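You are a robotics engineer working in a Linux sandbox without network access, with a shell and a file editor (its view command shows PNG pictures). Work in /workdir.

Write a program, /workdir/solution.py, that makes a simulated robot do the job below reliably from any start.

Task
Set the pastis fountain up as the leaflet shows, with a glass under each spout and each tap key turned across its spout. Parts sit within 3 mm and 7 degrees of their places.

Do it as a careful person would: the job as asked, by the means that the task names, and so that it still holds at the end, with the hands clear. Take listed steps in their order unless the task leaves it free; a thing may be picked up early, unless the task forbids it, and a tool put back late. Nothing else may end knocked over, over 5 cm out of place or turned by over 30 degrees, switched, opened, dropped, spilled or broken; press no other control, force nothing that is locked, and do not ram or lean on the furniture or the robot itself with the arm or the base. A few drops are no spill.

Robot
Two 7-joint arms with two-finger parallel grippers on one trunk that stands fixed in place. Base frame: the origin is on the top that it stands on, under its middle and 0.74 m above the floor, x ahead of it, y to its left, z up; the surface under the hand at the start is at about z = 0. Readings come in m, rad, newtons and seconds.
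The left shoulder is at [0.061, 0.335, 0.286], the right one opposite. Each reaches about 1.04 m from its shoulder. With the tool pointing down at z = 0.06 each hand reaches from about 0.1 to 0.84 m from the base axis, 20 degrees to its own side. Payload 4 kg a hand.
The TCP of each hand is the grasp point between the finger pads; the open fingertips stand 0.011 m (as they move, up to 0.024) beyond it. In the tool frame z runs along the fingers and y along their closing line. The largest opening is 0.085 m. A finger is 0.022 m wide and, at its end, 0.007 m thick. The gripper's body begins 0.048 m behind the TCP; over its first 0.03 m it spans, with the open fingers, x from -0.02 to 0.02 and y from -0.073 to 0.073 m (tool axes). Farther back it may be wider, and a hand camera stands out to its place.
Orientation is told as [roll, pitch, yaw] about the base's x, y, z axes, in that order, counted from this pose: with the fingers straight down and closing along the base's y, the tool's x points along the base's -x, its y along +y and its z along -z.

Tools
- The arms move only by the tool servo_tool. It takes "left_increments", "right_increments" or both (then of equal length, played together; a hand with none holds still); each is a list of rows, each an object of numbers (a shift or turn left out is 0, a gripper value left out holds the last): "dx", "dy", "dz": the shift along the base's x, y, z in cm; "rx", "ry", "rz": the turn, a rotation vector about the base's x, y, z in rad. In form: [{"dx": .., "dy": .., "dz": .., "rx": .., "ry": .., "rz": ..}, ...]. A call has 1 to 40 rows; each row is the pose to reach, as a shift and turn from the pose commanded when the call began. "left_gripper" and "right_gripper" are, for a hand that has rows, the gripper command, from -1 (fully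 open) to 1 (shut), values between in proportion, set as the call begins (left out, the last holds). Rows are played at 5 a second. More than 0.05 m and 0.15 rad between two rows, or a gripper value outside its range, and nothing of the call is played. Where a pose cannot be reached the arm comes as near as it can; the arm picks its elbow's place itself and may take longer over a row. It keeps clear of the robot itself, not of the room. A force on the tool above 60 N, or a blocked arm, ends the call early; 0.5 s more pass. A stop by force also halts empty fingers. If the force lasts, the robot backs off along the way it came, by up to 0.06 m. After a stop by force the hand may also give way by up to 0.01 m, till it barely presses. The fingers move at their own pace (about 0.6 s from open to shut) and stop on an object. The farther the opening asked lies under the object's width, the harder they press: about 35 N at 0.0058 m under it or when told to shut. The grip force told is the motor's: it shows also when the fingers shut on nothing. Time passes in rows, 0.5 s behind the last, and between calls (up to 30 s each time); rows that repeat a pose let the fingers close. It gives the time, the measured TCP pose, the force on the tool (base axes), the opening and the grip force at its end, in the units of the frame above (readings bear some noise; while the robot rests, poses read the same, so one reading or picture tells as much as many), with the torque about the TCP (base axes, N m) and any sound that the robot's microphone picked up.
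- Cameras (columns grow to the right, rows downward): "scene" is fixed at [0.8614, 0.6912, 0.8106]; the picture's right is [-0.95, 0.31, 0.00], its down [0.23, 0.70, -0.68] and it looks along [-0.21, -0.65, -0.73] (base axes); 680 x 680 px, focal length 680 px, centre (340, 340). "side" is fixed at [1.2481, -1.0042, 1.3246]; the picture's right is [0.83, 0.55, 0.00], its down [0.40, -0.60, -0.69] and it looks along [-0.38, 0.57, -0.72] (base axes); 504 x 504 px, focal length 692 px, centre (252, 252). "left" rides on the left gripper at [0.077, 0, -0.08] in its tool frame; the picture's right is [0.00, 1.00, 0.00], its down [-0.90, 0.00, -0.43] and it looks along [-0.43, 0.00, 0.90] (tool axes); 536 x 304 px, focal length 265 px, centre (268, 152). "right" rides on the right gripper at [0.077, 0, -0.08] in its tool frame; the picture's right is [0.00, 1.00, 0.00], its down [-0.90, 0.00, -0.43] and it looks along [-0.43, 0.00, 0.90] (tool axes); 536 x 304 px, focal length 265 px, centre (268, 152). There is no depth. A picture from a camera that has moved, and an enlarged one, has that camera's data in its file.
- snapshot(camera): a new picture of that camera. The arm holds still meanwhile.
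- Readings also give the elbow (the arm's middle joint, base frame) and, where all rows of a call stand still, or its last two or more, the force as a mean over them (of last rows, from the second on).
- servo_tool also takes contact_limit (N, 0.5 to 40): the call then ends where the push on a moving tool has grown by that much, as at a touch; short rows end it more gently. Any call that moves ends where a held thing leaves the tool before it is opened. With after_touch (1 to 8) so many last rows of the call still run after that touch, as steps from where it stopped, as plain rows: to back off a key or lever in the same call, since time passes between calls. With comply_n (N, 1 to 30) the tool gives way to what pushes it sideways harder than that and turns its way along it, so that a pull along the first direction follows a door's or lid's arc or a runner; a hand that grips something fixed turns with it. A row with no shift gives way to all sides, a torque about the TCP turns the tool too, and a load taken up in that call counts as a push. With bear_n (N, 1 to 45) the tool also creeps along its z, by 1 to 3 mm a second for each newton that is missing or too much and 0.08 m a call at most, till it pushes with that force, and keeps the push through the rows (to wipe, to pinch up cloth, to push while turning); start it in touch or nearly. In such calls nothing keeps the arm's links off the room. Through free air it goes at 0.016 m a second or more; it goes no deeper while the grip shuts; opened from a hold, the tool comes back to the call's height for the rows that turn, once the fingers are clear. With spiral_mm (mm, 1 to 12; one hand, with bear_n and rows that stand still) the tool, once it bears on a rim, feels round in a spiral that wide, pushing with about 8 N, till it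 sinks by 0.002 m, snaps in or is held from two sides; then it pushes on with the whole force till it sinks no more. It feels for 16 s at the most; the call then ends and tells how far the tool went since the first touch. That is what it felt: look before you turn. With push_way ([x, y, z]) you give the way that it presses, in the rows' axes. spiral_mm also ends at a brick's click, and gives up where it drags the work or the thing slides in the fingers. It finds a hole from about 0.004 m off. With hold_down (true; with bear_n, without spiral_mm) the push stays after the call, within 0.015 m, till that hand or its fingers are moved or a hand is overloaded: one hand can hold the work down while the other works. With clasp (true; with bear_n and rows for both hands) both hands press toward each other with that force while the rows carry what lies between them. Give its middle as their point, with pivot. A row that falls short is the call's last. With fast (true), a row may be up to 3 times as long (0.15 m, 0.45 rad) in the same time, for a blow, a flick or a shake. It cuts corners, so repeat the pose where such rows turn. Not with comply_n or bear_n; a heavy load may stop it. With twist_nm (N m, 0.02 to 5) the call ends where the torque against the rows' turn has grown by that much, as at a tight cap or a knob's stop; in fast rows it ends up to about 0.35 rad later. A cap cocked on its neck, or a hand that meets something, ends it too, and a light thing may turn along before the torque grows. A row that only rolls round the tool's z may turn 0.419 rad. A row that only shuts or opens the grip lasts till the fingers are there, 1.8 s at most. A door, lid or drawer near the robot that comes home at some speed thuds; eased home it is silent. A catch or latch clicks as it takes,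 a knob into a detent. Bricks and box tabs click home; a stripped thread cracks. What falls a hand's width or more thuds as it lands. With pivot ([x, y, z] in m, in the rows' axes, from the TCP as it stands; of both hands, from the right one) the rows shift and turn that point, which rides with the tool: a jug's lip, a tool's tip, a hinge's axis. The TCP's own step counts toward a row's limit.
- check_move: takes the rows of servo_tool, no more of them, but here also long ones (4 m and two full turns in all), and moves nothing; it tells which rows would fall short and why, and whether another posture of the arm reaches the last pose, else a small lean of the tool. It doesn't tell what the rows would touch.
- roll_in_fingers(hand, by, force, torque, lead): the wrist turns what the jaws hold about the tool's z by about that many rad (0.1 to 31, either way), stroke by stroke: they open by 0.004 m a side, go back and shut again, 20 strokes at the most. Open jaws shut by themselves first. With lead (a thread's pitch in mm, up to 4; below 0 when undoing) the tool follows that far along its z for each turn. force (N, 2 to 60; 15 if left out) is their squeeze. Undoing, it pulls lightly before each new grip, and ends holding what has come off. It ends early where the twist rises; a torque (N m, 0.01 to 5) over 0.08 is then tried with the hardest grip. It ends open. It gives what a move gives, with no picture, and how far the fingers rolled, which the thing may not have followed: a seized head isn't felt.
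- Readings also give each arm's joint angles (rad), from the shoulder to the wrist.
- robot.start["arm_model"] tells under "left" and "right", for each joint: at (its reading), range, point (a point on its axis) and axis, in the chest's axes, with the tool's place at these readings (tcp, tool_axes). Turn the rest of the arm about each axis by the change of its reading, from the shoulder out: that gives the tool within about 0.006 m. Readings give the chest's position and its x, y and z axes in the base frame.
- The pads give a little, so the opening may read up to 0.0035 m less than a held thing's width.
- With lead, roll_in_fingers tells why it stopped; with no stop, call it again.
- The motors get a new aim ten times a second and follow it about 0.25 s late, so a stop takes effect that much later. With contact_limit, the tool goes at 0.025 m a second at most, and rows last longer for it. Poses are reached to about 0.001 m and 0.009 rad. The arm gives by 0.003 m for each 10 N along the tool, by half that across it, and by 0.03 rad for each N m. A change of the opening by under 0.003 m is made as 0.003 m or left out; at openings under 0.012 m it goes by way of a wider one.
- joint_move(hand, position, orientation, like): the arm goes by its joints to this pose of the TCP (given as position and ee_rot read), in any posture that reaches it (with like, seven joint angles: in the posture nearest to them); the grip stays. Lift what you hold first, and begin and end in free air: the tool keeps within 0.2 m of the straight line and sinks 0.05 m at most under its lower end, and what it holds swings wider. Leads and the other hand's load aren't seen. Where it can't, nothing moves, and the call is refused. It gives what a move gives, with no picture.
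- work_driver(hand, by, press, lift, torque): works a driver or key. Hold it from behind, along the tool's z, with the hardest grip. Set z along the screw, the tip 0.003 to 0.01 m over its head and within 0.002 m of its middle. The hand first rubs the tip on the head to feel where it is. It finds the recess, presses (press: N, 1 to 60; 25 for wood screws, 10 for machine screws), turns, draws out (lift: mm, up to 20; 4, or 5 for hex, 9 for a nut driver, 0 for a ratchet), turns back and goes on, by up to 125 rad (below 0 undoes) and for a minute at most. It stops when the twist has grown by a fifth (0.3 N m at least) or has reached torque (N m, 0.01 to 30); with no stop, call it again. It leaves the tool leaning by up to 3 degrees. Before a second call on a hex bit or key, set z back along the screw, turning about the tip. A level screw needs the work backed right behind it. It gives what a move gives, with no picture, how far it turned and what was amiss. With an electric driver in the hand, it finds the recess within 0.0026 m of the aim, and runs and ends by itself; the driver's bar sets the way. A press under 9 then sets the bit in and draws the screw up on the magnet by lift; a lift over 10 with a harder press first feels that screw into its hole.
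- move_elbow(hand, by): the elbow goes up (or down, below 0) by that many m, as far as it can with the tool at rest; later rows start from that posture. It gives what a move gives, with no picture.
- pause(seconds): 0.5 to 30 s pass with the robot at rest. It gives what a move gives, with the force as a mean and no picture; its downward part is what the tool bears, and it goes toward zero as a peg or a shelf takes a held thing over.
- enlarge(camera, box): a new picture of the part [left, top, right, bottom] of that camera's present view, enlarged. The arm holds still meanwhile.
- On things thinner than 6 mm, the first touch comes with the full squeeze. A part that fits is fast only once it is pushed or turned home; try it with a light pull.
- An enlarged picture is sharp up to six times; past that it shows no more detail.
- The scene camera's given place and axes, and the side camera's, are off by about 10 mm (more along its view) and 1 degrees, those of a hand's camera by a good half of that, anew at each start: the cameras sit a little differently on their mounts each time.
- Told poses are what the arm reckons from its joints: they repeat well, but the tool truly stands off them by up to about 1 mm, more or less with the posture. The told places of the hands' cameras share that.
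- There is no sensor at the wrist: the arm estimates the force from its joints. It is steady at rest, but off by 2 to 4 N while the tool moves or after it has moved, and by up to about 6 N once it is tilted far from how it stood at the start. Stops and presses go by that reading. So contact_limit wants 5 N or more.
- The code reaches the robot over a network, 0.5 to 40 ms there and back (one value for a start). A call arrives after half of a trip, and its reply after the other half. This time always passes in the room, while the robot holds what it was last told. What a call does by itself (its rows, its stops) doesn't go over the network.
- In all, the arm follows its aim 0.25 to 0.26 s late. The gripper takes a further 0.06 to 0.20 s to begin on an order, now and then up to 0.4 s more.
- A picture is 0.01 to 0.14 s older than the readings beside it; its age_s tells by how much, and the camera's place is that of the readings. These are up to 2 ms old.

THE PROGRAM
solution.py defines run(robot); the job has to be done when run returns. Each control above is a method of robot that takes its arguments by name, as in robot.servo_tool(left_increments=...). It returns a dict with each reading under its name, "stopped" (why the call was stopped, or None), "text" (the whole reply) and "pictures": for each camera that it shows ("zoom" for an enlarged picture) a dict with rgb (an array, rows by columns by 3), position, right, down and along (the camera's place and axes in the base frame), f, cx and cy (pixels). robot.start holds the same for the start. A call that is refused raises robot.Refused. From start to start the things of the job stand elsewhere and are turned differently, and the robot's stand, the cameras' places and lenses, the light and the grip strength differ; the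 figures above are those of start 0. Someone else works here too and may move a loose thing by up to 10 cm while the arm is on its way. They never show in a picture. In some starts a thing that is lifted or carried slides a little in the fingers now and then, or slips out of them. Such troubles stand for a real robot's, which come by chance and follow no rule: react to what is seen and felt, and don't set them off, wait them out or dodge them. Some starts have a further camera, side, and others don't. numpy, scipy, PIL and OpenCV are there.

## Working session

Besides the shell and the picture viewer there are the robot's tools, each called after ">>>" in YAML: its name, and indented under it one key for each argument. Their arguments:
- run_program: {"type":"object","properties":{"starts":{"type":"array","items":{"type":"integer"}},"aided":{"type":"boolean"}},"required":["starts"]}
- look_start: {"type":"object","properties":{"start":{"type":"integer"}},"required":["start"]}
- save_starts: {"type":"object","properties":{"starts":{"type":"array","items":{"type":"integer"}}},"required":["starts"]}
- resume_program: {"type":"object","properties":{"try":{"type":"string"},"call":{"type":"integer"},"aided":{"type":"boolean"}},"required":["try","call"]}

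Start 0 reads:
t: 0.0
left_position: [0.4446, 0.1164, 0.2965]
left_ee_rot: [0.0, 0.0, -0.002]
left_wrist_force: [0.0, 0.0, 0.0]
left_torque: [0.0, 0.0, 0.0]
left_width: 0.0853
left_grasp_force: 0.1
left_joint angles: [0.131, 0.38, -0.545, 1.48, 0.199, 1.337, 2.454]
left_elbow: [0.2131, 0.3159, 0.6778]
right_position: [0.4539, -0.2988, 0.2915]
right_ee_rot: [0.002, -0.002, 0.0]
right_wrist_force: [0.0, 0.0, 0.0]
right_torque: [0.0, 0.0, 0.0]
right_width: 0.0853
right_grasp_force: 0.1
right_joint angles: [-0.794, 0.679, -1.531, 1.621, 0.679, 1.504, 2.365]
right_elbow: [0.2331, -0.5229, 0.617]
chest position: [-0.0001, -0.0002, 0.2857]
chest axes: [[1.0, -0.0002, 0.0], [0.0002, 1.0, 0.0], [0.0, 0.0, 1.0]]
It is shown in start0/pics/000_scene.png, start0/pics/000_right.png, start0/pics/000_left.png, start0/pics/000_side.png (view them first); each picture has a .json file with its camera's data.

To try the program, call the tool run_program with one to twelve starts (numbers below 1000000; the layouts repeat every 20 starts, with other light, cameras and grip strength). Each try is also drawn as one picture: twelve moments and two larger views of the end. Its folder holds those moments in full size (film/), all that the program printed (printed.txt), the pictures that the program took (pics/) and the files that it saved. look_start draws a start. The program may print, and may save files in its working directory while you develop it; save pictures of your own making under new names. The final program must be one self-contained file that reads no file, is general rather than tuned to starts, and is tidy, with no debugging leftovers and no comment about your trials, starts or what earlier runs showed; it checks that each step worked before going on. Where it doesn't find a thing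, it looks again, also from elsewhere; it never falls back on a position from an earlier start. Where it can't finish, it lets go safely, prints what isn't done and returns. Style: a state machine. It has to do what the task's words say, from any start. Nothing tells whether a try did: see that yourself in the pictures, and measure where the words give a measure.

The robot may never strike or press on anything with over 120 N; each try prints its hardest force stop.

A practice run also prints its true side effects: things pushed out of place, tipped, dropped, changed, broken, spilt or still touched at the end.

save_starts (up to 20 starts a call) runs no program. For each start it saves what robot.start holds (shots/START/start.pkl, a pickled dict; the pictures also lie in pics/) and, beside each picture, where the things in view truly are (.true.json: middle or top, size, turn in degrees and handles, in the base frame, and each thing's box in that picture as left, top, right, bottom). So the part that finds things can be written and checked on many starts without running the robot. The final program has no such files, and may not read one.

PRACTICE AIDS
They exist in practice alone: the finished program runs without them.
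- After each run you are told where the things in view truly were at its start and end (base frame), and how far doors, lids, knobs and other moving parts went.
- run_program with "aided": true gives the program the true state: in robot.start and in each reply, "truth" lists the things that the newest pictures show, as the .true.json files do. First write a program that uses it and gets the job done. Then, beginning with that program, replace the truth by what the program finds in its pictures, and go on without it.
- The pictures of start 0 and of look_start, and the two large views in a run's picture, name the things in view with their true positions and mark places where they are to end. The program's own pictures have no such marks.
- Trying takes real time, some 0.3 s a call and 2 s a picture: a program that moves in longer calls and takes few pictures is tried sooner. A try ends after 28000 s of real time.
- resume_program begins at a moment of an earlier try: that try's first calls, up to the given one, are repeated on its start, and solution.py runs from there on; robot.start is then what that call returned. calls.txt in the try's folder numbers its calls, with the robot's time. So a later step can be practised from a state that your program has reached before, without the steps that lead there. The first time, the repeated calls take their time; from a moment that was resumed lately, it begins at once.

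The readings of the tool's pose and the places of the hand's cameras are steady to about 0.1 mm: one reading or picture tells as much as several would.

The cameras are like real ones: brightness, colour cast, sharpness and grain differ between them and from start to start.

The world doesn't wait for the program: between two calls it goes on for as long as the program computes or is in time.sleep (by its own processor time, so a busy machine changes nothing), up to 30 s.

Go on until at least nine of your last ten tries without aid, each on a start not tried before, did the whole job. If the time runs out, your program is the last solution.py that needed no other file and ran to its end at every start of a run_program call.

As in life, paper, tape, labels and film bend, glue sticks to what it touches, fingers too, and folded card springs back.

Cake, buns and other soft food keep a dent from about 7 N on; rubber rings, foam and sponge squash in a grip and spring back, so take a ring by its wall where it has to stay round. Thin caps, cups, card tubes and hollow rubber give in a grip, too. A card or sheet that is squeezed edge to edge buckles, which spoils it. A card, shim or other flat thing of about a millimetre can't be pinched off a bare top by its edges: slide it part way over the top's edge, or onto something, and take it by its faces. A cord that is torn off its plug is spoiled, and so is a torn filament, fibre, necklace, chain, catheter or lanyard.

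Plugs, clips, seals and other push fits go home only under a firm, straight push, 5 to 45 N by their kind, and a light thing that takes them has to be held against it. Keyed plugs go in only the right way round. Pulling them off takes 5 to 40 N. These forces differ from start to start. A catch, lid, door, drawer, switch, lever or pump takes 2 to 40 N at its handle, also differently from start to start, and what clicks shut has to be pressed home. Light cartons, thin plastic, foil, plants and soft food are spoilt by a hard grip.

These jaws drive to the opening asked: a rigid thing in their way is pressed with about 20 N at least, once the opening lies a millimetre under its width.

```bash
cd /workdir; ls -laR . | head -50; cat start0/pics/*.json; nproc; python3 -V
```

```text
.:
total 16
drwxr-xr-x  4 agent agent 4096 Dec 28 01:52 .
drwxr-xr-x 22 root  root  4096 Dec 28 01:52 ..
drwxr-xr-x  2 agent agent 4096 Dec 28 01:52 pics
drwxr-xr-x  3 agent agent 4096 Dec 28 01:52 start0

./pics:
total 8
drwxr-xr-x 2 agent agent 4096 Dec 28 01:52 .
drwxr-xr-x 4 agent agent 4096 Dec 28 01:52 ..

./start0:
total 12
drwxr-xr-x 3 agent agent 4096 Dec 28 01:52 .
drwxr-xr-x 4 agent agent 4096 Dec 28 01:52 ..
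drwxr-xr-x 2 agent agent 4096 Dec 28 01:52 pics

./start0/pics:
total 1692
drwxr-xr-x 2 agent agent   4096 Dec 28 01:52 .
drwxr-xr-x 3 agent agent   4096 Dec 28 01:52 ..
-rw-r--r-- 1 agent agent    196 Jan  1  1970 000_left.json
-rw-r--r-- 1 agent agent 252477 Jan  1  1970 000_left.png
-rw-r--r-- 1 agent agent    197 Jan  1  1970 000_right.json
-rw-r--r-- 1 agent agent 259907 Jan  1  1970 000_right.png
-rw-r--r-- 1 agent agent    197 Jan  1  1970 000_scene.json
-rw-r--r-- 1 agent agent 745171 Jan  1  1970 000_scene.png
-rw-r--r-- 1 agent agent    197 Jan  1  1970 000_side.json
-rw-r--r-- 1 agent agent 445901 Jan  1  1970 000_side.png
{"position": [0.3685, 0.1155, 0.3757], "right": [0.0009, 1.0, 0.0001], "down": [0.9024, -0.0008, 0.4308], "along": [0.4308, -0.0003, -0.9024], "f": 265.1, "cx": 268.0, "cy": 152.0, "age_s": 0.118}{"position": [0.3766, -0.2988, 0.3711], "right": [-0.0002, 1.0, 0.0015], "down": [0.9016, -0.0005, 0.4325], "along": [0.4325, 0.0014, -0.9016], "f": 265.1, "cx": 268.0, "cy": 152.0, "age_s": 0.118}{"position": [0.8614, 0.6912, 0.8106], "right": [-0.9505, 0.3107, 0.0], "down": [0.228, 0.6974, -0.6794], "along": [-0.2111, -0.6458, -0.7337], "f": 679.7, "cx": 340.0, "cy": 340.0, "age_s": 0.117}{"position": [1.2481, -1.0042, 1.3246], "right": [0.8323, 0.5543, 0.0], "down": [0.4016, -0.603, -0.6893], "along": [-0.3821, 0.5737, -0.7245], "f": 692.4, "cx": 252.0, "cy": 252.0, "age_s": 0.107}2
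Python 3.13.15
```

View /workdir/start0/pics/000_scene.png

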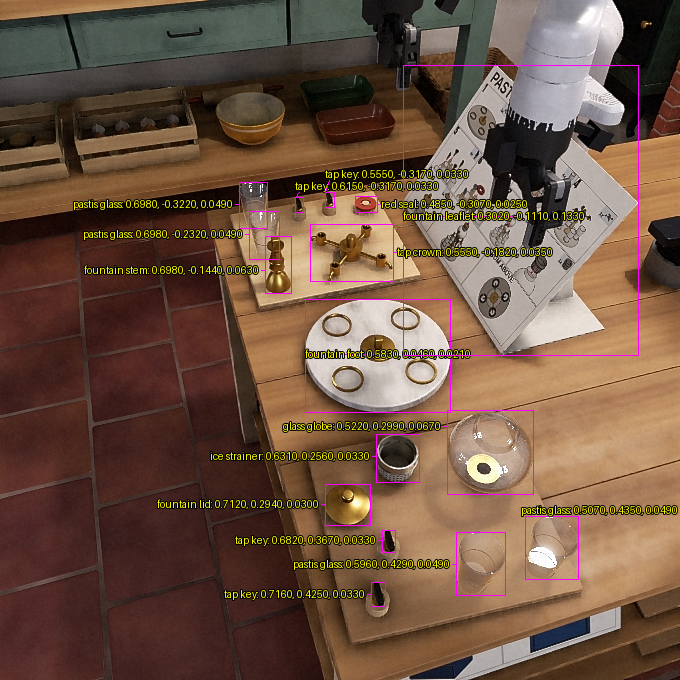

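View /workdir/start0/pics/000_side.png

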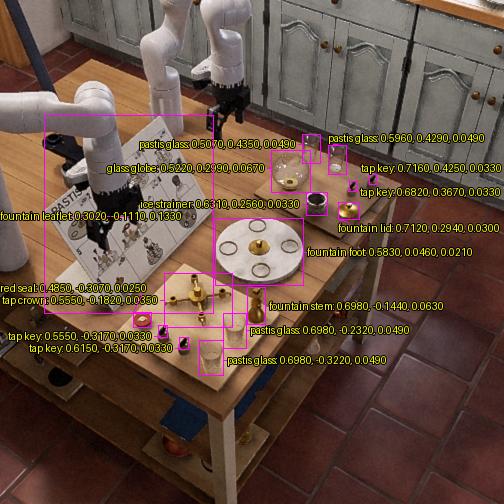

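View /workdir/start0/pics/000_left.png

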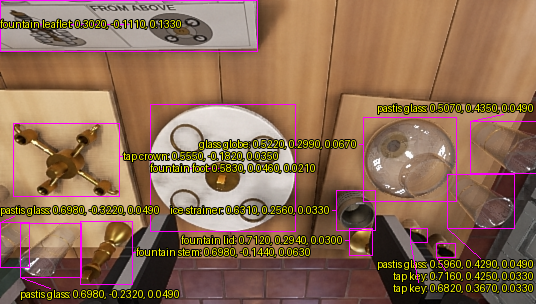

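View /workdir/start0/pics/000_right.png

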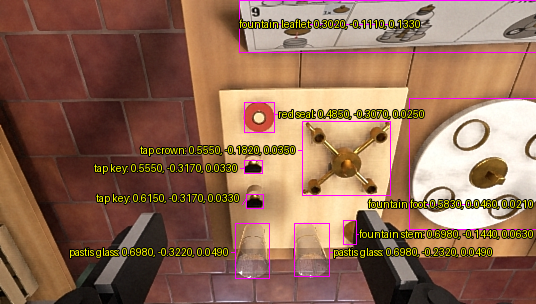

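>>> save_starts:
  starts: [0,1,2,3,4,5,6,7,8,9,10,11,12,13,14,15,16,17,18,19]

```text
shots/0: start.pkl, pics/000_scene.true.json, pics/000_right.true.json, pics/000_left.true.json, pics/000_side.true.json
shots/1: start.pkl, pics/000_scene.true.json, pics/000_right.true.json, pics/000_left.true.json, pics/000_side.true.json
shots/2: start.pkl, pics/000_scene.true.json, pics/000_right.true.json, pics/000_left.true.json, pics/000_side.true.json
shots/3: start.pkl, pics/000_scene.true.json, pics/000_right.true.json, pics/000_left.true.json, pics/000_side.true.json
shots/4: start.pkl, pics/000_scene.true.json, pics/000_right.true.json, pics/000_left.true.json, pics/000_side.true.json
shots/5: start.pkl, pics/000_scene.true.json, pics/000_right.true.json, pics/000_left.true.json, pics/000_side.true.json
shots/6: start.pkl, pics/000_scene.true.json, pics/000_right.true.json, pics/000_left.true.json, pics/000_side.true.json
shots/7: start.pkl, pics/000_scene.true.json, pics/000_right.true.json, pics/000_left.true.json, pics/000_side.true.json
shots/8: start.pkl, pics/000_scene.true.json, pics/000_right.true.json, pics/000_left.true.json, pics/000_side.true.json
shots/9: start.pkl, pics/000_scene.true.json, pics/000_right.true.json, pics/000_left.true.json, pics/000_side.true.json
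shots/10: start.pkl, pics/000_scene.true.json, pics/000_right.true.json, pics/000_left.true.json, pics/000_side.true.json
shots/11: start.pkl, pics/000_scene.true.json, pics/000_right.true.json, pics/000_left.true.json, pics/000_side.true.json
shots/12: start.pkl, pics/000_scene.true.json, pics/000_right.true.json, pics/000_left.true.json, pics/000_side.true.json
shots/13: start.pkl, pics/000_scene.true.json, pics/000_right.true.json, pics/000_left.true.json, pics/000_side.true.json
shots/14: start.pkl, pics/000_scene.true.json, pics/000_right.true.json, pics/000_left.true.json, pics/000_side.true.json
shots/15: start.pkl, pics/000_scene.true.json, pics/000_right.true.json, pics/000_left.true.json, pics/000_side.true.json
shots/16: start.pkl, pics/000_scene.true.json, pics/000_right.true.json, pics/000_left.true.json, pics/000_side.true.json
shots/17: start.pkl, pics/000_scene.true.json, pics/000_right.true.json, pics/000_left.true.json, pics/000_side.true.json
shots/18: start.pkl, pics/000_scene.true.json, pics/000_right.true.json, pics/000_left.true.json, pics/000_side.true.json
shots/19: start.pkl, pics/000_scene.true.json, pics/000_right.true.json, pics/000_left.true.json, pics/000_side.true.json
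```

```bash
cd /workdir; ls shots/0/pics shots/1/pics; cat shots/0/pics/000_scene.true.json; python3 -c "
import pickle
s=pickle.load(open('shots/0/start.pkl','rb'))
for k,v in s.items():
    if k=='pictures':
        for c,p in v.items(): print(c,{a:(b if a!='rgb' else b.shape) for a,b in p.items()})
    else: print(k,repr(v))
"; pip list 2>/dev/null; free -g
```

```text
shots/0/pics:
000_left.json
000_left.png
000_left.true.json
000_right.json
000_right.png
000_right.true.json
000_scene.json
000_scene.png
000_scene.true.json
000_side.json
000_side.png
000_side.true.json

shots/1/pics:
000_left.json
000_left.png
000_left.true.json
000_right.json
000_right.png
000_right.true.json
000_scene.json
000_scene.png
000_scene.true.json
000_side.json
000_side.png
000_side.true.json
{"time_s": 0.0, "things": [{"name": "fountain foot", "centre": [0.583, 0.046, 0.021], "size": [0.228, 0.228, 0.042], "yaw": 81.0, "tilt": 0, "foot_top_z": [0.0, 0.042], "box": [305, 299, 450, 412]}, {"name": "fountain stem", "centre": [0.698, -0.144, 0.063], "size": [0.044, 0.044, 0.102], "yaw": 90.0, "tilt": 0, "foot_top_z": [0.012, 0.114], "box": [265, 236, 291, 293]}, {"name": "pastis glass", "centre": [0.507, 0.435, 0.049], "size": [0.052, 0.052, 0.074], "yaw": 86.0, "tilt": 0, "foot_top_z": [0.012, 0.086], "box": [525, 516, 578, 579]}, {"name": "pastis glass", "centre": [0.698, -0.322, 0.049], "size": [0.052, 0.052, 0.074], "yaw": 90.0, "tilt": 0, "foot_top_z": [0.012, 0.086], "box": [239, 182, 267, 228]}, {"name": "pastis glass", "centre": [0.698, -0.232, 0.049], "size": [0.052, 0.052, 0.074], "yaw": 90.0, "tilt": 0, "foot_top_z": [0.012, 0.086], "box": [249, 211, 279, 259]}, {"name": "pastis glass", "centre": [0.596, 0.429, 0.049], "size": [0.052, 0.052, 0.074], "yaw": 86.0, "tilt": 0, "foot_top_z":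 [0.012, 0.086], "box": [456, 532, 505, 595]}, {"name": "tap crown", "centre": [0.555, -0.182, 0.035], "size": [0.123, 0.123, 0.046], "yaw": 90.0, "tilt": 0, "foot_top_z": [0.012, 0.058], "box": [310, 224, 393, 281]}, {"name": "tap key", "centre": [0.716, 0.425, 0.033], "size": [0.026, 0.016, 0.037], "yaw": 86.0, "tilt": 0, "foot_top_z": [0.014, 0.051], "box": [371, 582, 385, 606]}, {"name": "tap key", "centre": [0.615, -0.317, 0.033], "size": [0.026, 0.016, 0.037], "yaw": 90.0, "tilt": 0, "foot_top_z": [0.014, 0.051], "box": [295, 197, 303, 212]}, {"name": "tap key", "centre": [0.555, -0.317, 0.033], "size": [0.026, 0.016, 0.037], "yaw": 90.0, "tilt": 0, "foot_top_z": [0.014, 0.051], "box": [325, 192, 334, 207]}, {"name": "tap key", "centre": [0.682, 0.367, 0.033], "size": [0.026, 0.016, 0.037], "yaw": 86.0, "tilt": 0, "foot_top_z": [0.014, 0.051], "box": [382, 530, 395, 552]}, {"name": "red seal", "centre": [0.485, -0.307, 0.025], "size": [0.042, 0.04, 0.005], "yaw": 90.0, "tilt": 0, "foot_top_z": [0.022, 0.027], "box": [355, 196, 377, 212]}, {"name": "glass globe", "centre": [0.522, 0.299, 0.067], "size": [0.11, 0.11, 0.11], "yaw": 86.0, "tilt": 0, "foot_top_z": [0.012, 0.122], "box": [447, 410, 533, 494]}, {"name": "ice strainer", "centre": [0.631, 0.256, 0.033], "size": [0.057, 0.057, 0.041], "yaw": 86.0, "tilt": 0, "foot_top_z": [0.012, 0.053], "box": [376, 434, 419, 482]}, {"name": "fountain lid", "centre": [0.712, 0.294, 0.03], "size": [0.058, 0.058, 0.035], "yaw": 86.0, "tilt": 0, "foot_top_z": [0.012, 0.047], "box": [325, 484, 370, 525]}, {"name": "fountain leaflet", "centre": [0.302, -0.111, 0.133], "size": [0.42, 0.193, 0.265], "yaw": 91.0, "tilt": 0, "foot_top_z": [0.0, 0.265], "box": [403, 65, 638, 355]}]}stopped None
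text 't: 0.0\nleft_position: [0.4446, 0.1164, 0.2965]\nleft_ee_rot: [0.0, 0.0, -0.002]\nleft_wrist_force: [0.0, 0.0, 0.0]\nleft_torque: [0.0, 0.0, 0.0]\nleft_width: 0.0853\nleft_grasp_force: 0.1\nleft_joint angles: [0.131, 0.38, -0.545, 1.48, 0.199, 1.337, 2.454]\nleft_elbow: [0.2131, 0.3159, 0.6778]\nright_position: [0.4539, -0.2988, 0.2915]\nright_ee_rot: [0.002, -0.002, 0.0]\nright_wrist_force: [0.0, 0.0, 0.0]\nright_torque: [0.0, 0.0, 0.0]\nright_width: 0.0853\nright_grasp_force: 0.1\nright_joint angles: [-0.794, 0.679, -1.531, 1.621, 0.679, 1.504, 2.365]\nright_elbow: [0.2331, -0.5229, 0.617]\nchest position: [-0.0001, -0.0002, 0.2857]\nchest axes: [[1.0, -0.0002, 0.0], [0.0002, 1.0, 0.0], [0.0, 0.0, 1.0]]'
t 0.0
left_position [0.4446, 0.1164, 0.2965]
left_ee_rot [0.0, 0.0, -0.002]
left_wrist_force [0.0, 0.0, 0.0]
left_torque [0.0, 0.0, 0.0]
left_width 0.0853
left_grasp_force 0.1
left_joint angles [0.131, 0.38, -0.545, 1.48, 0.199, 1.337, 2.454]
left_elbow [0.2131, 0.3159, 0.6778]
right_position [0.4539, -0.2988, 0.2915]
right_ee_rot [0.002, -0.002, 0.0]
right_wrist_force [0.0, 0.0, 0.0]
right_torque [0.0, 0.0, 0.0]
right_width 0.0853
right_grasp_force 0.1
right_joint angles [-0.794, 0.679, -1.531, 1.621, 0.679, 1.504, 2.365]
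right_elbow [0.2331, -0.5229, 0.617]
chest position [-0.0001, -0.0002, 0.2857]
chest axes [[1.0, -0.0002, 0.0], [0.0002, 1.0, 0.0], [0.0, 0.0, 1.0]]
scene {'position': array([0.8614, 0.6912, 0.8106]), 'right': array([-0.9505,  0.3107,  0.    ]), 'down': array([ 0.228 ,  0.6974, -0.6794]), 'along': array([-0.2111, -0.6458, -0.7337]), 'f': 679.7, 'cx': 340.0, 'cy': 340.0, 'age_s': 0.117, 'rgb': (680, 680, 3)}
right {'position': array([ 0.3766, -0.2988,  0.3711]), 'right': array([-2.0e-04,  1.0e+00,  1.5e-03]), 'down': array([ 9.016e-01, -5.000e-04,  4.325e-01]), 'along': array([ 0.4325,  0.0014, -0.9016]), 'f': 265.1, 'cx': 268.0, 'cy': 152.0, 'age_s': 0.118, 'rgb': (304, 536, 3)}
left {'position': array([0.3685, 0.1155, 0.3757]), 'right': array([9.e-04, 1.e+00, 1.e-04]), 'down': array([ 9.024e-01, -8.000e-04,  4.308e-01]), 'along': array([ 4.308e-01, -3.000e-04, -9.024e-01]), 'f': 265.1, 'cx': 268.0, 'cy': 152.0, 'age_s': 0.118, 'rgb': (304, 536, 3)}
side {'position': array([ 1.2481, -1.0042,  1.3246]), 'right': array([0.8323, 0.5543, 0.    ]), 'down': array([ 0.4016, -0.603 , -0.6893]), 'along': array([-0.3821,  0.5737, -0.7245]), 'f': 692.4, 'cx': 252.0, 'cy': 252.0, 'age_s': 0.107, 'rgb': (504, 504, 3)}
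arm_model {'left': {'at': [0.1302, 0.38048, -0.54472, 1.47986, 0.19844, 1.3371, 2.45358], 'range': [[-3.05433, 3.05433], [-2.19911, 2.19911], [-3.05433, 3.05433], [0.03491, 2.53073], [-3.05433, 3.05433], [-2.04204, 2.04204], [-3.05433, 3.05433]], 'point': [[0.06, 0.33, -0.1283], [0.0607, 0.3353, 0.0], [0.139, 0.3315, 0.1954], [0.2127, 0.3163, 0.3919], [0.3654, 0.1824, 0.3448], [0.4448, 0.1167, 0.3202], [0.4446, 0.1165, 0.1528]], 'axis': [[0.0, 0.0, -1.0], [0.1299, 0.9915, 0.0], [0.3683, -0.0482, 0.9285], [0.5881, 0.7856, -0.1924], [0.7506, -0.6187, -0.232], [0.6359, 0.7718, -0.0006], [-0.0007, -0.0002, -1.0]], 'slides': [False, False, False, False, False, False, False], 'tcp': [0.4445, 0.1165, 0.0107], 'tool_axes': [[-1.0, 0.0013, 0.0007], [0.0013, 1.0, -0.0002], [-0.0007, -0.0002, -1.0]]}, 'right': {'at': [-0.7943, 0.67823, -1.53013, 1.62106, 0.67928, 1.50447, 2.36527], 'range': [[-3.05433, 3.05433], [-2.19911, 2.19911], [-3.05433, 3.05433], [0.03491, 2.53073], [-3.05433, 3.05433], [-2.04204, 2.04204], [-3.05433, 3.05433]], 'point': [[0.06, -0.33, -0.1283], [0.0562, -0.3338, 0.0], [0.1441, -0.4324, 0.1638], [0.2333, -0.5229, 0.3317], [0.3785, -0.3734, 0.3222], [0.4538, -0.2992, 0.3154], [0.4538, -0.2989, 0.1479]], 'axis': [[0.0, 0.0, 1.0], [0.7134, 0.7008, 0.0], [-0.4397, 0.4476, -0.7786], [-0.5162, 0.5835, 0.627], [-0.712, -0.6992, 0.0645], [-0.7006, 0.7135, 0.0], [-0.0013, -0.0012, 1.0]], 'slides': [False, False, False, False, False, False, False], 'tcp': [0.454, -0.2987, 0.0059], 'tool_axes': [[-1.0, 0.0, -0.0013], [0.0, 1.0, 0.0012], [0.0013, 0.0012, -1.0]]}}
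               total        used        free      shared  buff/cache   available
Mem:               3           0           3           0           0           3
Swap:              0           0           0
```

```bash
cd /workdir; python3 -c "
import json,glob,os
for s in range(20):
    print('---',s, sorted(os.path.basename(f) for f in glob.glob(f'shots/{s}/pics/*.png')))
    T={}
    for f in glob.glob(f'shots/{s}/pics/*.true.json'):
        for t in json.load(open(f))['things']:
            T[(t['name'],tuple(t['centre']))]=t
    for k in sorted(T): 
        t=T[k]; print('  ',t['name'],t['centre'],t['size'],t['yaw'],t['foot_top_z'], {a:b for a,b in t.items() if a not in ('name','centre','size','yaw','foot_top_z','box','tilt')} or '')
" > truth_all.txt; head -150 truth_all.txt; python3 -c "
import importlib
for m in 'numpy scipy PIL cv2 matplotlib torch sklearn skimage numba mujoco'.split():
    try: print(m, importlib.import_module(m).__version__)
    except Exception as e: print(m,'no')
"; which gcc g++ cc
```

```text
--- 0 ['000_left.png', '000_right.png', '000_scene.png', '000_side.png']
   fountain foot [0.583, 0.046, 0.021] [0.228, 0.228, 0.042] 81.0 [0.0, 0.042] 
   fountain leaflet [0.302, -0.111, 0.133] [0.42, 0.193, 0.265] 91.0 [0.0, 0.265] 
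   fountain lid [0.712, 0.294, 0.03] [0.058, 0.058, 0.035] 86.0 [0.012, 0.047] 
   fountain stem [0.698, -0.144, 0.063] [0.044, 0.044, 0.102] 90.0 [0.012, 0.114] 
   glass globe [0.522, 0.299, 0.067] [0.11, 0.11, 0.11] 86.0 [0.012, 0.122] 
   ice strainer [0.631, 0.256, 0.033] [0.057, 0.057, 0.041] 86.0 [0.012, 0.053] 
   pastis glass [0.507, 0.435, 0.049] [0.052, 0.052, 0.074] 86.0 [0.012, 0.086] 
   pastis glass [0.596, 0.429, 0.049] [0.052, 0.052, 0.074] 86.0 [0.012, 0.086] 
   pastis glass [0.698, -0.322, 0.049] [0.052, 0.052, 0.074] 90.0 [0.012, 0.086] 
   pastis glass [0.698, -0.232, 0.049] [0.052, 0.052, 0.074] 90.0 [0.012, 0.086] 
   red seal [0.485, -0.307, 0.025] [0.042, 0.04, 0.005] 90.0 [0.022, 0.027] 
   tap crown [0.555, -0.182, 0.035] [0.123, 0.123, 0.046] 90.0 [0.012, 0.058] 
   tap key [0.555, -0.317, 0.033] [0.026, 0.016, 0.037] 90.0 [0.014, 0.051] 
   tap key [0.615, -0.317, 0.033] [0.026, 0.016, 0.037] 90.0 [0.014, 0.051] 
   tap key [0.682, 0.367, 0.033] [0.026, 0.016, 0.037] 86.0 [0.014, 0.051] 
   tap key [0.716, 0.425, 0.033] [0.026, 0.016, 0.037] 86.0 [0.014, 0.051] 
--- 1 ['000_left.png', '000_right.png', '000_scene.png', '000_side.png']
   fountain foot [0.583, 0.038, 0.021] [0.228, 0.228, 0.042] 92.0 [0.0, 0.042] 
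   fountain lid [0.708, 0.275, 0.03] [0.058, 0.058, 0.035] 84.0 [0.012, 0.047] 
   fountain stem [0.697, -0.154, 0.063] [0.044, 0.044, 0.102] 88.0 [0.012, 0.114] 
   glass globe [0.518, 0.285, 0.067] [0.11, 0.11, 0.11] 84.0 [0.012, 0.122] 
   ice strainer [0.626, 0.239, 0.033] [0.057, 0.057, 0.041] 84.0 [0.012, 0.053] 
   pale fountain parts board [0.591, -0.239, 0.015] [0.26, 0.29, 0.03] 88.0 [0.0, 0.03] 
   pastis glass [0.507, 0.422, 0.049] [0.052, 0.052, 0.074] 84.0 [0.012, 0.086] 
   pastis glass [0.597, 0.413, 0.049] [0.052, 0.052, 0.074] 84.0 [0.012, 0.086] 
   pastis glass [0.691, -0.332, 0.049] [0.052, 0.052, 0.074] 88.0 [0.012, 0.086] 
   pastis glass [0.694, -0.242, 0.049] [0.052, 0.052, 0.074] 88.0 [0.012, 0.086] 
   red seal [0.479, -0.31, 0.025] [0.042, 0.04, 0.005] 88.0 [0.022, 0.027] 
   tap crown [0.553, -0.187, 0.035] [0.123, 0.123, 0.046] 88.0 [0.012, 0.058] 
   tap key [0.548, -0.322, 0.033] [0.026, 0.016, 0.037] 88.0 [0.014, 0.051] 
   tap key [0.608, -0.324, 0.033] [0.026, 0.016, 0.037] 88.0 [0.014, 0.051] 
   tap key [0.681, 0.349, 0.033] [0.026, 0.016, 0.037] 84.0 [0.014, 0.051] 
   tap key [0.717, 0.405, 0.033] [0.026, 0.016, 0.037] 84.0 [0.014, 0.051] 
--- 2 ['000_left.png', '000_right.png', '000_scene.png', '000_side.png']
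   fountain foot [0.575, 0.05, 0.021] [0.228, 0.228, 0.042] 90.0 [0.0, 0.042] 
   fountain leaflet [0.282, -0.124, 0.133] [0.42, 0.193, 0.265] 94.0 [0.0, 0.265] 
   fountain lid [0.657, 0.291, 0.03] [0.058, 0.058, 0.035] 87.0 [0.012, 0.047] 
   fountain stem [0.693, -0.154, 0.063] [0.044, 0.044, 0.102] 89.0 [0.012, 0.114] 
   glass globe [0.467, 0.292, 0.067] [0.11, 0.11, 0.11] 87.0 [0.012, 0.122] 
   ice strainer [0.577, 0.251, 0.033] [0.057, 0.057, 0.041] 87.0 [0.012, 0.053] 
   pastis glass [0.449, 0.428, 0.049] [0.052, 0.052, 0.074] 87.0 [0.012, 0.086] 
   pastis glass [0.539, 0.423, 0.049] [0.052, 0.052, 0.074] 87.0 [0.012, 0.086] 
   pastis glass [0.691, -0.332, 0.049] [0.052, 0.052, 0.074] 89.0 [0.012, 0.086] 
   pastis glass [0.692, -0.242, 0.049] [0.052, 0.052, 0.074] 89.0 [0.012, 0.086] 
   red seal [0.478, -0.314, 0.025] [0.042, 0.04, 0.005] 89.0 [0.022, 0.027] 
   tap crown [0.55, -0.19, 0.035] [0.123, 0.123, 0.046] 89.0 [0.012, 0.058] 
   tap key [0.548, -0.325, 0.033] [0.026, 0.016, 0.037] 89.0 [0.014, 0.051] 
   tap key [0.608, -0.326, 0.033] [0.026, 0.016, 0.037] 89.0 [0.014, 0.051] 
   tap key [0.626, 0.363, 0.033] [0.026, 0.016, 0.037] 87.0 [0.014, 0.051] 
   tap key [0.659, 0.422, 0.033] [0.026, 0.016, 0.037] 87.0 [0.014, 0.051] 
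--- 3 ['000_left.png', '000_right.png', '000_scene.png', '000_side.png']
   fountain foot [0.577, 0.043, 0.021] [0.228, 0.228, 0.042] 86.0 [0.0, 0.042] 
   fountain leaflet [0.294, -0.144, 0.133] [0.42, 0.193, 0.265] 98.0 [0.0, 0.265] 
   fountain lid [0.659, 0.309, 0.03] [0.058, 0.058, 0.035] 90.0 [0.012, 0.047] 
   fountain stem [0.69, -0.145, 0.063] [0.044, 0.044, 0.102] 90.0 [0.012, 0.114] 
   glass globe [0.469, 0.301, 0.067] [0.11, 0.11, 0.11] 90.0 [0.012, 0.122] 
   ice strainer [0.58, 0.266, 0.033] [0.057, 0.057, 0.041] 90.0 [0.012, 0.053] 
   pastis glass [0.444, 0.436, 0.049] [0.052, 0.052, 0.074] 90.0 [0.012, 0.086] 
   pastis glass [0.534, 0.436, 0.049] [0.052, 0.052, 0.074] 90.0 [0.012, 0.086] 
   pastis glass [0.69, -0.323, 0.049] [0.052, 0.052, 0.074] 90.0 [0.012, 0.086] 
   pastis glass [0.69, -0.233, 0.049] [0.052, 0.052, 0.074] 90.0 [0.012, 0.086] 
   red seal [0.477, -0.308, 0.025] [0.042, 0.04, 0.005] 90.0 [0.022, 0.027] 
   tap crown [0.547, -0.183, 0.035] [0.123, 0.123, 0.046] 90.0 [0.012, 0.058] 
   tap key [0.547, -0.318, 0.033] [0.026, 0.016, 0.037] 90.0 [0.014, 0.051] 
   tap key [0.607, -0.318, 0.033] [0.026, 0.016, 0.037] 90.0 [0.014, 0.051] 
   tap key [0.624, 0.381, 0.033] [0.026, 0.016, 0.037] 90.0 [0.014, 0.051] 
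   tap key [0.654, 0.44, 0.033] [0.026, 0.016, 0.037] 90.0 [0.014, 0.051] 
--- 4 ['000_left.png', '000_right.png', '000_scene.png', '000_side.png']
   fountain foot [0.609, 0.053, 0.021] [0.228, 0.228, 0.042] 92.0 [0.0, 0.042] 
   fountain leaflet [0.299, -0.123, 0.133] [0.42, 0.193, 0.265] 94.0 [0.0, 0.265] 
   fountain lid [0.677, 0.312, 0.03] [0.058, 0.058, 0.035] 96.0 [0.012, 0.047] 
   fountain stem [0.687, -0.153, 0.063] [0.044, 0.044, 0.102] 93.0 [0.012, 0.114] 
   glass globe [0.489, 0.283, 0.067] [0.11, 0.11, 0.11] 96.0 [0.012, 0.122] 
   ice strainer [0.604, 0.26, 0.033] [0.057, 0.057, 0.041] 96.0 [0.012, 0.053] 
   pastis glass [0.449, 0.414, 0.049] [0.052, 0.052, 0.074] 96.0 [0.012, 0.086] 
   pastis glass [0.539, 0.424, 0.049] [0.052, 0.052, 0.074] 96.0 [0.012, 0.086] 
   pastis glass [0.692, -0.241, 0.049] [0.052, 0.052, 0.074] 93.0 [0.012, 0.086] 
   pastis glass [0.696, -0.331, 0.049] [0.052, 0.052, 0.074] 93.0 [0.012, 0.086] 
   red seal [0.483, -0.327, 0.025] [0.042, 0.04, 0.005] 93.0 [0.022, 0.027] 
   tap crown [0.546, -0.198, 0.035] [0.123, 0.123, 0.046] 93.0 [0.012, 0.058] 
   tap key [0.553, -0.333, 0.033] [0.026, 0.016, 0.037] 93.0 [0.014, 0.051] 
   tap key [0.613, -0.33, 0.033] [0.026, 0.016, 0.037] 93.0 [0.014, 0.051] 
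   tap key [0.634, 0.379, 0.033] [0.026, 0.016, 0.037] 96.0 [0.014, 0.051] 
   tap key [0.658, 0.441, 0.033] [0.026, 0.016, 0.037] 96.0 [0.014, 0.051] 
--- 5 ['000_left.png', '000_right.png', '000_scene.png', '000_side.png']
   fountain foot [0.572, 0.052, 0.021] [0.228, 0.228, 0.042] 97.0 [0.0, 0.042] 
   fountain lid [0.695, 0.318, 0.03] [0.058, 0.058, 0.035] 91.0 [0.012, 0.047] 
   fountain stem [0.69, -0.145, 0.063] [0.044, 0.044, 0.102] 89.0 [0.012, 0.114] 
   glass globe [0.505, 0.307, 0.067] [0.11, 0.11, 0.11] 91.0 [0.012, 0.122] 
   ice strainer [0.618, 0.273, 0.033] [0.057, 0.057, 0.041] 91.0 [0.012, 0.053] 
   pale fountain parts board [0.586, -0.232, 0.015] [0.26, 0.29, 0.03] 89.0 [0.0, 0.03] 
   pastis glass [0.479, 0.442, 0.049] [0.052, 0.052, 0.074] 91.0 [0.012, 0.086] 
   pastis glass [0.569, 0.442, 0.049] [0.052, 0.052, 0.074] 91.0 [0.012, 0.086] 
   pastis glass [0.687, -0.323, 0.049] [0.052, 0.052, 0.074] 89.0 [0.012, 0.086] 
   pastis glass [0.689, -0.233, 0.049] [0.052, 0.052, 0.074] 89.0 [0.012, 0.086] 
   red seal [0.475, -0.305, 0.025] [0.042, 0.04, 0.005] 89.0 [0.022, 0.027] 
   tap crown [0.547, -0.181, 0.035] [0.123, 0.123, 0.046] 89.0 [0.012, 0.058] 
   tap key [0.544, -0.316, 0.033] [0.026, 0.016, 0.037] 89.0 [0.014, 0.051] 
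   tap key [0.604, -0.317, 0.033] [0.026, 0.016, 0.037] 89.0 [0.014, 0.051] 
   tap key [0.659, 0.388, 0.033] [0.026, 0.016, 0.037] 91.0 [0.014, 0.051] 
   tap key [0.689, 0.449, 0.033] [0.026, 0.016, 0.037] 91.0 [0.014, 0.051] 
--- 6 ['000_left.png', '000_right.png', '000_scene.png', '000_side.png']
   fountain foot [0.554, 0.041, 0.021] [0.228, 0.228, 0.042] 91.0 [0.0, 0.042] 
   fountain leaflet [0.303, -0.16, 0.133] [0.42, 0.193, 0.265] 92.0 [0.0, 0.265] 
   fountain lid [0.678, 0.284, 0.03] [0.058, 0.058, 0.035] 86.0 [0.012, 0.047] 
   fountain stem [0.691, -0.137, 0.063] [0.044, 0.044, 0.102] 91.0 [0.012, 0.114] 
   glass globe [0.488, 0.287, 0.067] [0.11, 0.11, 0.11] 86.0 [0.012, 0.122] 
   ice strainer [0.598, 0.245, 0.033] [0.057, 0.057, 0.041] 86.0 [0.012, 0.053] 
   pastis glass [0.472, 0.424, 0.049] [0.052, 0.052, 0.074] 86.0 [0.012, 0.086] 
   pastis glass [0.562, 0.418, 0.049] [0.052, 0.052, 0.074] 86.0 [0.012, 0.086] 
   pastis glass [0.693, -0.225, 0.049] [0.052, 0.052, 0.074] 91.0 [0.012, 0.086] 
   pastis glass [0.694, -0.315, 0.049] [0.052, 0.052, 0.074] 91.0 [0.012, 0.086] 
   red seal [0.481, -0.303, 0.025] [0.042, 0.04, 0.005] 91.0 [0.022, 0.027] 
   tap crown [0.549, -0.177, 0.035] [0.123, 0.123, 0.046] 91.0 [0.012, 0.058] 
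   tap key [0.551, -0.312, 0.033] [0.026, 0.016, 0.037] 91.0 [0.014, 0.051] 
   tap key [0.611, -0.311, 0.033] [0.026, 0.016, 0.037] 91.0 [0.014, 0.051] 
   tap key [0.648, 0.358, 0.033] [0.026, 0.016, 0.037] 86.0 [0.014, 0.051] 
   tap key [0.682, 0.415, 0.033] [0.026, 0.016, 0.037] 86.0 [0.014, 0.051] 
--- 7 ['000_left.png', '000_right.png', '000_scene.png', '000_side.png']
   fountain foot [0.566, 0.044, 0.021] [0.228, 0.228, 0.042] 84.0 [0.0, 0.042] 
   fountain leaflet [0.278, -0.144, 0.133] [0.42, 0.193, 0.265] 97.0 [0.0, 0.265] 
   fountain lid [0.645, 0.284, 0.03] [0.058, 0.058, 0.035] 84.0 [0.012, 0.047] 
   fountain stem [0.689, -0.162, 0.063] [0.044, 0.044, 0.102] 91.0 [0.012, 0.114] 
   glass globe [0.455, 0.296, 0.067] [0.11, 0.11, 0.11] 84.0 [0.012, 0.122] 
   ice strainer [0.562, 0.249, 0.033] [0.057, 0.057, 0.041] 84.0 [0.012, 0.053] 
   pastis glass [0.445, 0.433, 0.049] [0.052, 0.052, 0.074] 84.0 [0.012, 0.086] 
   pastis glass [0.534, 0.423, 0.049] [0.052, 0.052, 0.074] 84.0 [0.012, 0.086] 
   pastis glass [0.69, -0.25, 0.049] [0.052, 0.052, 0.074] 91.0 [0.012, 0.086] 
   pastis glass [0.691, -0.34, 0.049] [0.052, 0.052, 0.074] 91.0 [0.012, 0.086] 
   red seal [0.478, -0.327, 0.025] [0.042, 0.04, 0.005] 91.0 [0.022, 0.027] 
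   tap crown [0.546, -0.201, 0.035] [0.123, 0.123, 0.046] 91.0 [0.012, 0.058] 
   tap key [0.548, -0.336, 0.033] [0.026, 0.016, 0.037] 91.0 [0.014, 0.051] 
   tap key [0.608, -0.336, 0.033] [0.026, 0.016, 0.037] 91.0 [0.014, 0.051] 
   tap key [0.618, 0.358, 0.033] [0.026, 0.016, 0.037] 84.0 [0.014, 0.051] 
   tap key [0.654, 0.415, 0.033] [0.026, 0.016, 0.037] 84.0 [0.014, 0.051] 
--- 8 ['000_left.png', '000_right.png', '000_scene.png', '000_side.png']
   fountain foot [0.606, 0.047, 0.021] [0.228, 0.228, 0.042] 80.0 [0.0, 0.042] 
   fountain lid [0.704, 0.317, 0.03] [0.058, 0.058, 0.035] 91.0 [0.012, 0.047] 
   fountain stem [0.697, -0.151, 0.063] [0.044, 0.044, 0.102] 89.0 [0.012, 0.114] 
   glass globe [0.514, 0.304, 0.067] [0.11, 0.11, 0.11] 91.0 [0.012, 0.122] 
   ice strainer [0.627, 0.271, 0.033] [0.057, 0.057, 0.041] 91.0 [0.012, 0.053] 
   pale fountain parts board [0.592, -0.237, 0.015] [0.26, 0.29, 0.03] 89.0 [0.0, 0.03] 
   pastis glass [0.486, 0.438, 0.049] [0.052, 0.052, 0.074] 91.0 [0.012, 0.086] 
   pastis glass [0.576, 0.44, 0.049] [0.052, 0.052, 0.074] 91.0 [0.012, 0.086] 
   pastis glass [0.694, -0.329, 0.049] [0.052, 0.052, 0.074] 89.0 [0.012, 0.086] 
   pastis glass [0.695, -0.239, 0.049] [0.052, 0.052, 0.074] 89.0 [0.012, 0.086] 
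   red seal [0.481, -0.31, 0.025] [0.042, 0.04, 0.005] 89.0 [0.022, 0.027] 
   tap crown [0.554, -0.186, 0.035] [0.123, 0.123, 0.046] 89.0 [0.012, 0.058] 
   tap key [0.551, -0.321, 0.033] [0.026, 0.016, 0.037] 89.0 [0.014, 0.051] 
numpy 2.3.5
scipy 1.16.1
PIL 12.3.0
cv2 4.12.0
matplotlib no
torch no
sklearn no
skimage no
numba no
mujoco 3.10.0which: no gcc in (/usr/local/sbin:/usr/local/bin:/usr/sbin:/usr/bin:/sbin:/bin)
which: no g++ in (/usr/local/sbin:/usr/local/bin:/usr/sbin:/usr/bin:/sbin:/bin)
which: no cc in (/usr/local/sbin:/usr/local/bin:/usr/sbin:/usr/bin:/sbin:/bin)
```

```bash
cd /workdir; mkdir -p tmp; python3 -c "
import pickle,numpy as np,cv2
ims=[]
for s in range(20):
    d=pickle.load(open(f'shots/{s}/start.pkl','rb'))
    p=d['pictures']['scene']
    print(s,d['left_position'],d['right_position'],p['position'],p['along'],p['f'],p['rgb'].shape,list(d['pictures']), d['pictures']['left']['f'],d['pictures']['left']['rgb'].shape, d['chest position'])
    ims.append(cv2.resize(p['rgb'],(680,680)))
for k in range(4):
    a=ims[k*6:k*6+6]
    while len(a)<6: a.append(ims[0]*0)
    cv2.imwrite(f'tmp/m{k}.png',np.vstack([np.hstack(a[:3]),np.hstack(a[3:])])[...,::-1])
"
```

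```text
0 [0.4446, 0.1164, 0.2965] [0.4539, -0.2988, 0.2915] [0.8614 0.6912 0.8106] [-0.2111 -0.6458 -0.7337] 679.7 (680, 680, 3) ['scene', 'right', 'left', 'side'] 265.1 (304, 536, 3) [-0.0001, -0.0002, 0.2857]
1 [0.4523, 0.0847, 0.3369] [0.4641, -0.2832, 0.2436] [1.1936 0.5626 0.7577] [-0.5317 -0.5436 -0.6494] 560.6 (680, 680, 3) ['scene', 'right', 'left', 'side'] 265.1 (304, 536, 3) [-0.0001, 0.0002, 0.2858]
2 [0.44, 0.1323, 0.2955] [0.4401, -0.3191, 0.2741] [1.3189 0.8458 0.9115] [-0.5206 -0.6125 -0.5949] 766.8 (680, 680, 3) ['scene', 'right', 'left', 'side'] 265.1 (304, 536, 3) [0.0, 0.0003, 0.2857]
3 [0.4494, 0.0959, 0.3079] [0.449, -0.3053, 0.274] [0.9162 0.6267 0.8583] [-0.2913 -0.575  -0.7645] 617.8 (680, 680, 3) ['scene', 'right', 'left', 'side'] 265.1 (304, 536, 3) [0.0, 0.0001, 0.2859]
4 [0.4504, 0.0915, 0.2824] [0.4473, -0.3097, 0.2472] [ 1.0009 -0.5197  0.8204] [-0.4029  0.4713 -0.7845] 742.2 (680, 680, 3) ['scene', 'right', 'left', 'side'] 265.1 (304, 536, 3) [0.0002, -0.0001, 0.286]
5 [0.445, 0.1162, 0.2734] [0.492, -0.2313, 0.2439] [ 0.9697 -0.415   0.9038] [-0.3493  0.3633 -0.8637] 723.4 (680, 680, 3) ['scene', 'right', 'left', 'side'] 265.1 (304, 536, 3) [0.0, 0.0001, 0.2858]
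6 [0.4401, 0.133, 0.2855] [0.4893, -0.2375, 0.2708] [ 1.0283 -0.383   0.8944] [-0.4139  0.3174 -0.8532] 718.9 (680, 680, 3) ['scene', 'right', 'left', 'side'] 265.1 (304, 536, 3) [0.0, 0.0, 0.2857]
7 [0.4379, 0.1392, 0.3417] [0.4407, -0.3176, 0.3005] [1.0549 0.8807 1.0601] [-0.323  -0.6318 -0.7046] 843.3 (680, 680, 3) ['scene', 'right', 'left', 'side'] 265.1 (304, 536, 3) [0.0001, -0.0001, 0.2858]
8 [0.4497, 0.0943, 0.247] [0.5267, -0.2557, 0.2731] [ 0.8109 -0.4851  0.9631] [-0.2165  0.3826 -0.8982] 649.0 (680, 680, 3) ['scene', 'right', 'left', 'side'] 265.1 (304, 536, 3) [0.0002, -0.0, 0.2858]
9 [0.4455, 0.1106, 0.2928] [0.487, -0.2422, 0.3184] [0.9619 1.0641 0.8746] [-0.2362 -0.7722 -0.5899] 934.1 (680, 680, 3) ['scene', 'right', 'left', 'side'] 265.1 (304, 536, 3) [0.0001, 0.0001, 0.2857]
10 [0.4463, 0.111, 0.3267] [0.5226, -0.3722, 0.2506] [1.2418 0.7614 1.0594] [-0.4464 -0.5506 -0.7054] 766.0 (680, 680, 3) ['scene', 'right', 'left', 'side'] 265.1 (304, 536, 3) [0.0001, -0.0001, 0.2858]
11 [0.4392, 0.1352, 0.3356] [0.4554, -0.2961, 0.2857] [1.2384 0.6094 0.6598] [-0.5852 -0.5872 -0.5593] 557.0 (680, 680, 3) ['scene', 'right', 'left', 'side'] 265.1 (304, 536, 3) [0.0001, -0.0001, 0.2857]
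12 [0.4339, 0.1539, 0.3425] [0.4921, -0.2312, 0.2564] [ 0.8157 -0.5749  0.8856] [-0.246   0.5087 -0.825 ] 679.8 (680, 680, 3) ['scene', 'right', 'left', 'side'] 265.1 (304, 536, 3) [0.0, -0.0, 0.2859]
13 [0.4385, 0.14, 0.2597] [0.468, -0.2767, 0.3214] [1.0155 0.4974 0.9126] [-0.3555 -0.4786 -0.8029] 590.9 (680, 680, 3) ['scene', 'right', 'left', 'side'] 265.1 (304, 536, 3) [0.0001, -0.0, 0.2858]
14 [0.3683, 0.0776, 0.3387] [0.457, -0.2959, 0.3099] [1.2265 0.5723 0.7026] [-0.5722 -0.5633 -0.5961] 557.4 (680, 680, 3) ['scene', 'right', 'left', 'side'] 265.1 (304, 536, 3) [0.0001, 0.0001, 0.2857]
15 [0.4421, 0.1266, 0.2742] [0.4723, -0.2695, 0.2467] [ 1.1342 -0.3776  0.8443] [-0.5043  0.34   -0.7938] 727.4 (680, 680, 3) ['scene', 'right', 'left', 'side'] 265.1 (304, 536, 3) [-0.0001, 0.0, 0.2858]
16 [0.44, 0.1332, 0.2547] [0.4455, -0.3113, 0.2902] [0.9429 0.6043 0.8611] [-0.2965 -0.5626 -0.7717] 620.9 (680, 680, 3) ['scene', 'right', 'left', 'side'] 265.1 (304, 536, 3) [0.0, -0.0002, 0.2856]
17 [0.4325, 0.1558, 0.3339] [0.4658, -0.3438, 0.277] [1.0726 0.5446 0.8741] [-0.4202 -0.508  -0.7519] 557.6 (680, 680, 3) ['scene', 'right', 'left', 'side'] 265.1 (304, 536, 3) [-0.0, 0.0001, 0.286]
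18 [0.4462, 0.1117, 0.2841] [0.4806, -0.2541, 0.3349] [1.2098 0.5657 0.7128] [-0.5637 -0.5629 -0.6045] 559.8 (680, 680, 3) ['scene', 'right', 'left', 'side'] 265.1 (304, 536, 3) [-0.0001, 0.0, 0.2859]
19 [0.4313, 0.1588, 0.3467] [0.4962, -0.3096, 0.3009] [ 0.9322 -0.463   0.9134] [-0.3362  0.4074 -0.8491] 651.5 (680, 680, 3) ['scene', 'right', 'left', 'side'] 265.1 (304, 536, 3) [0.0, -0.0001, 0.2859]
```

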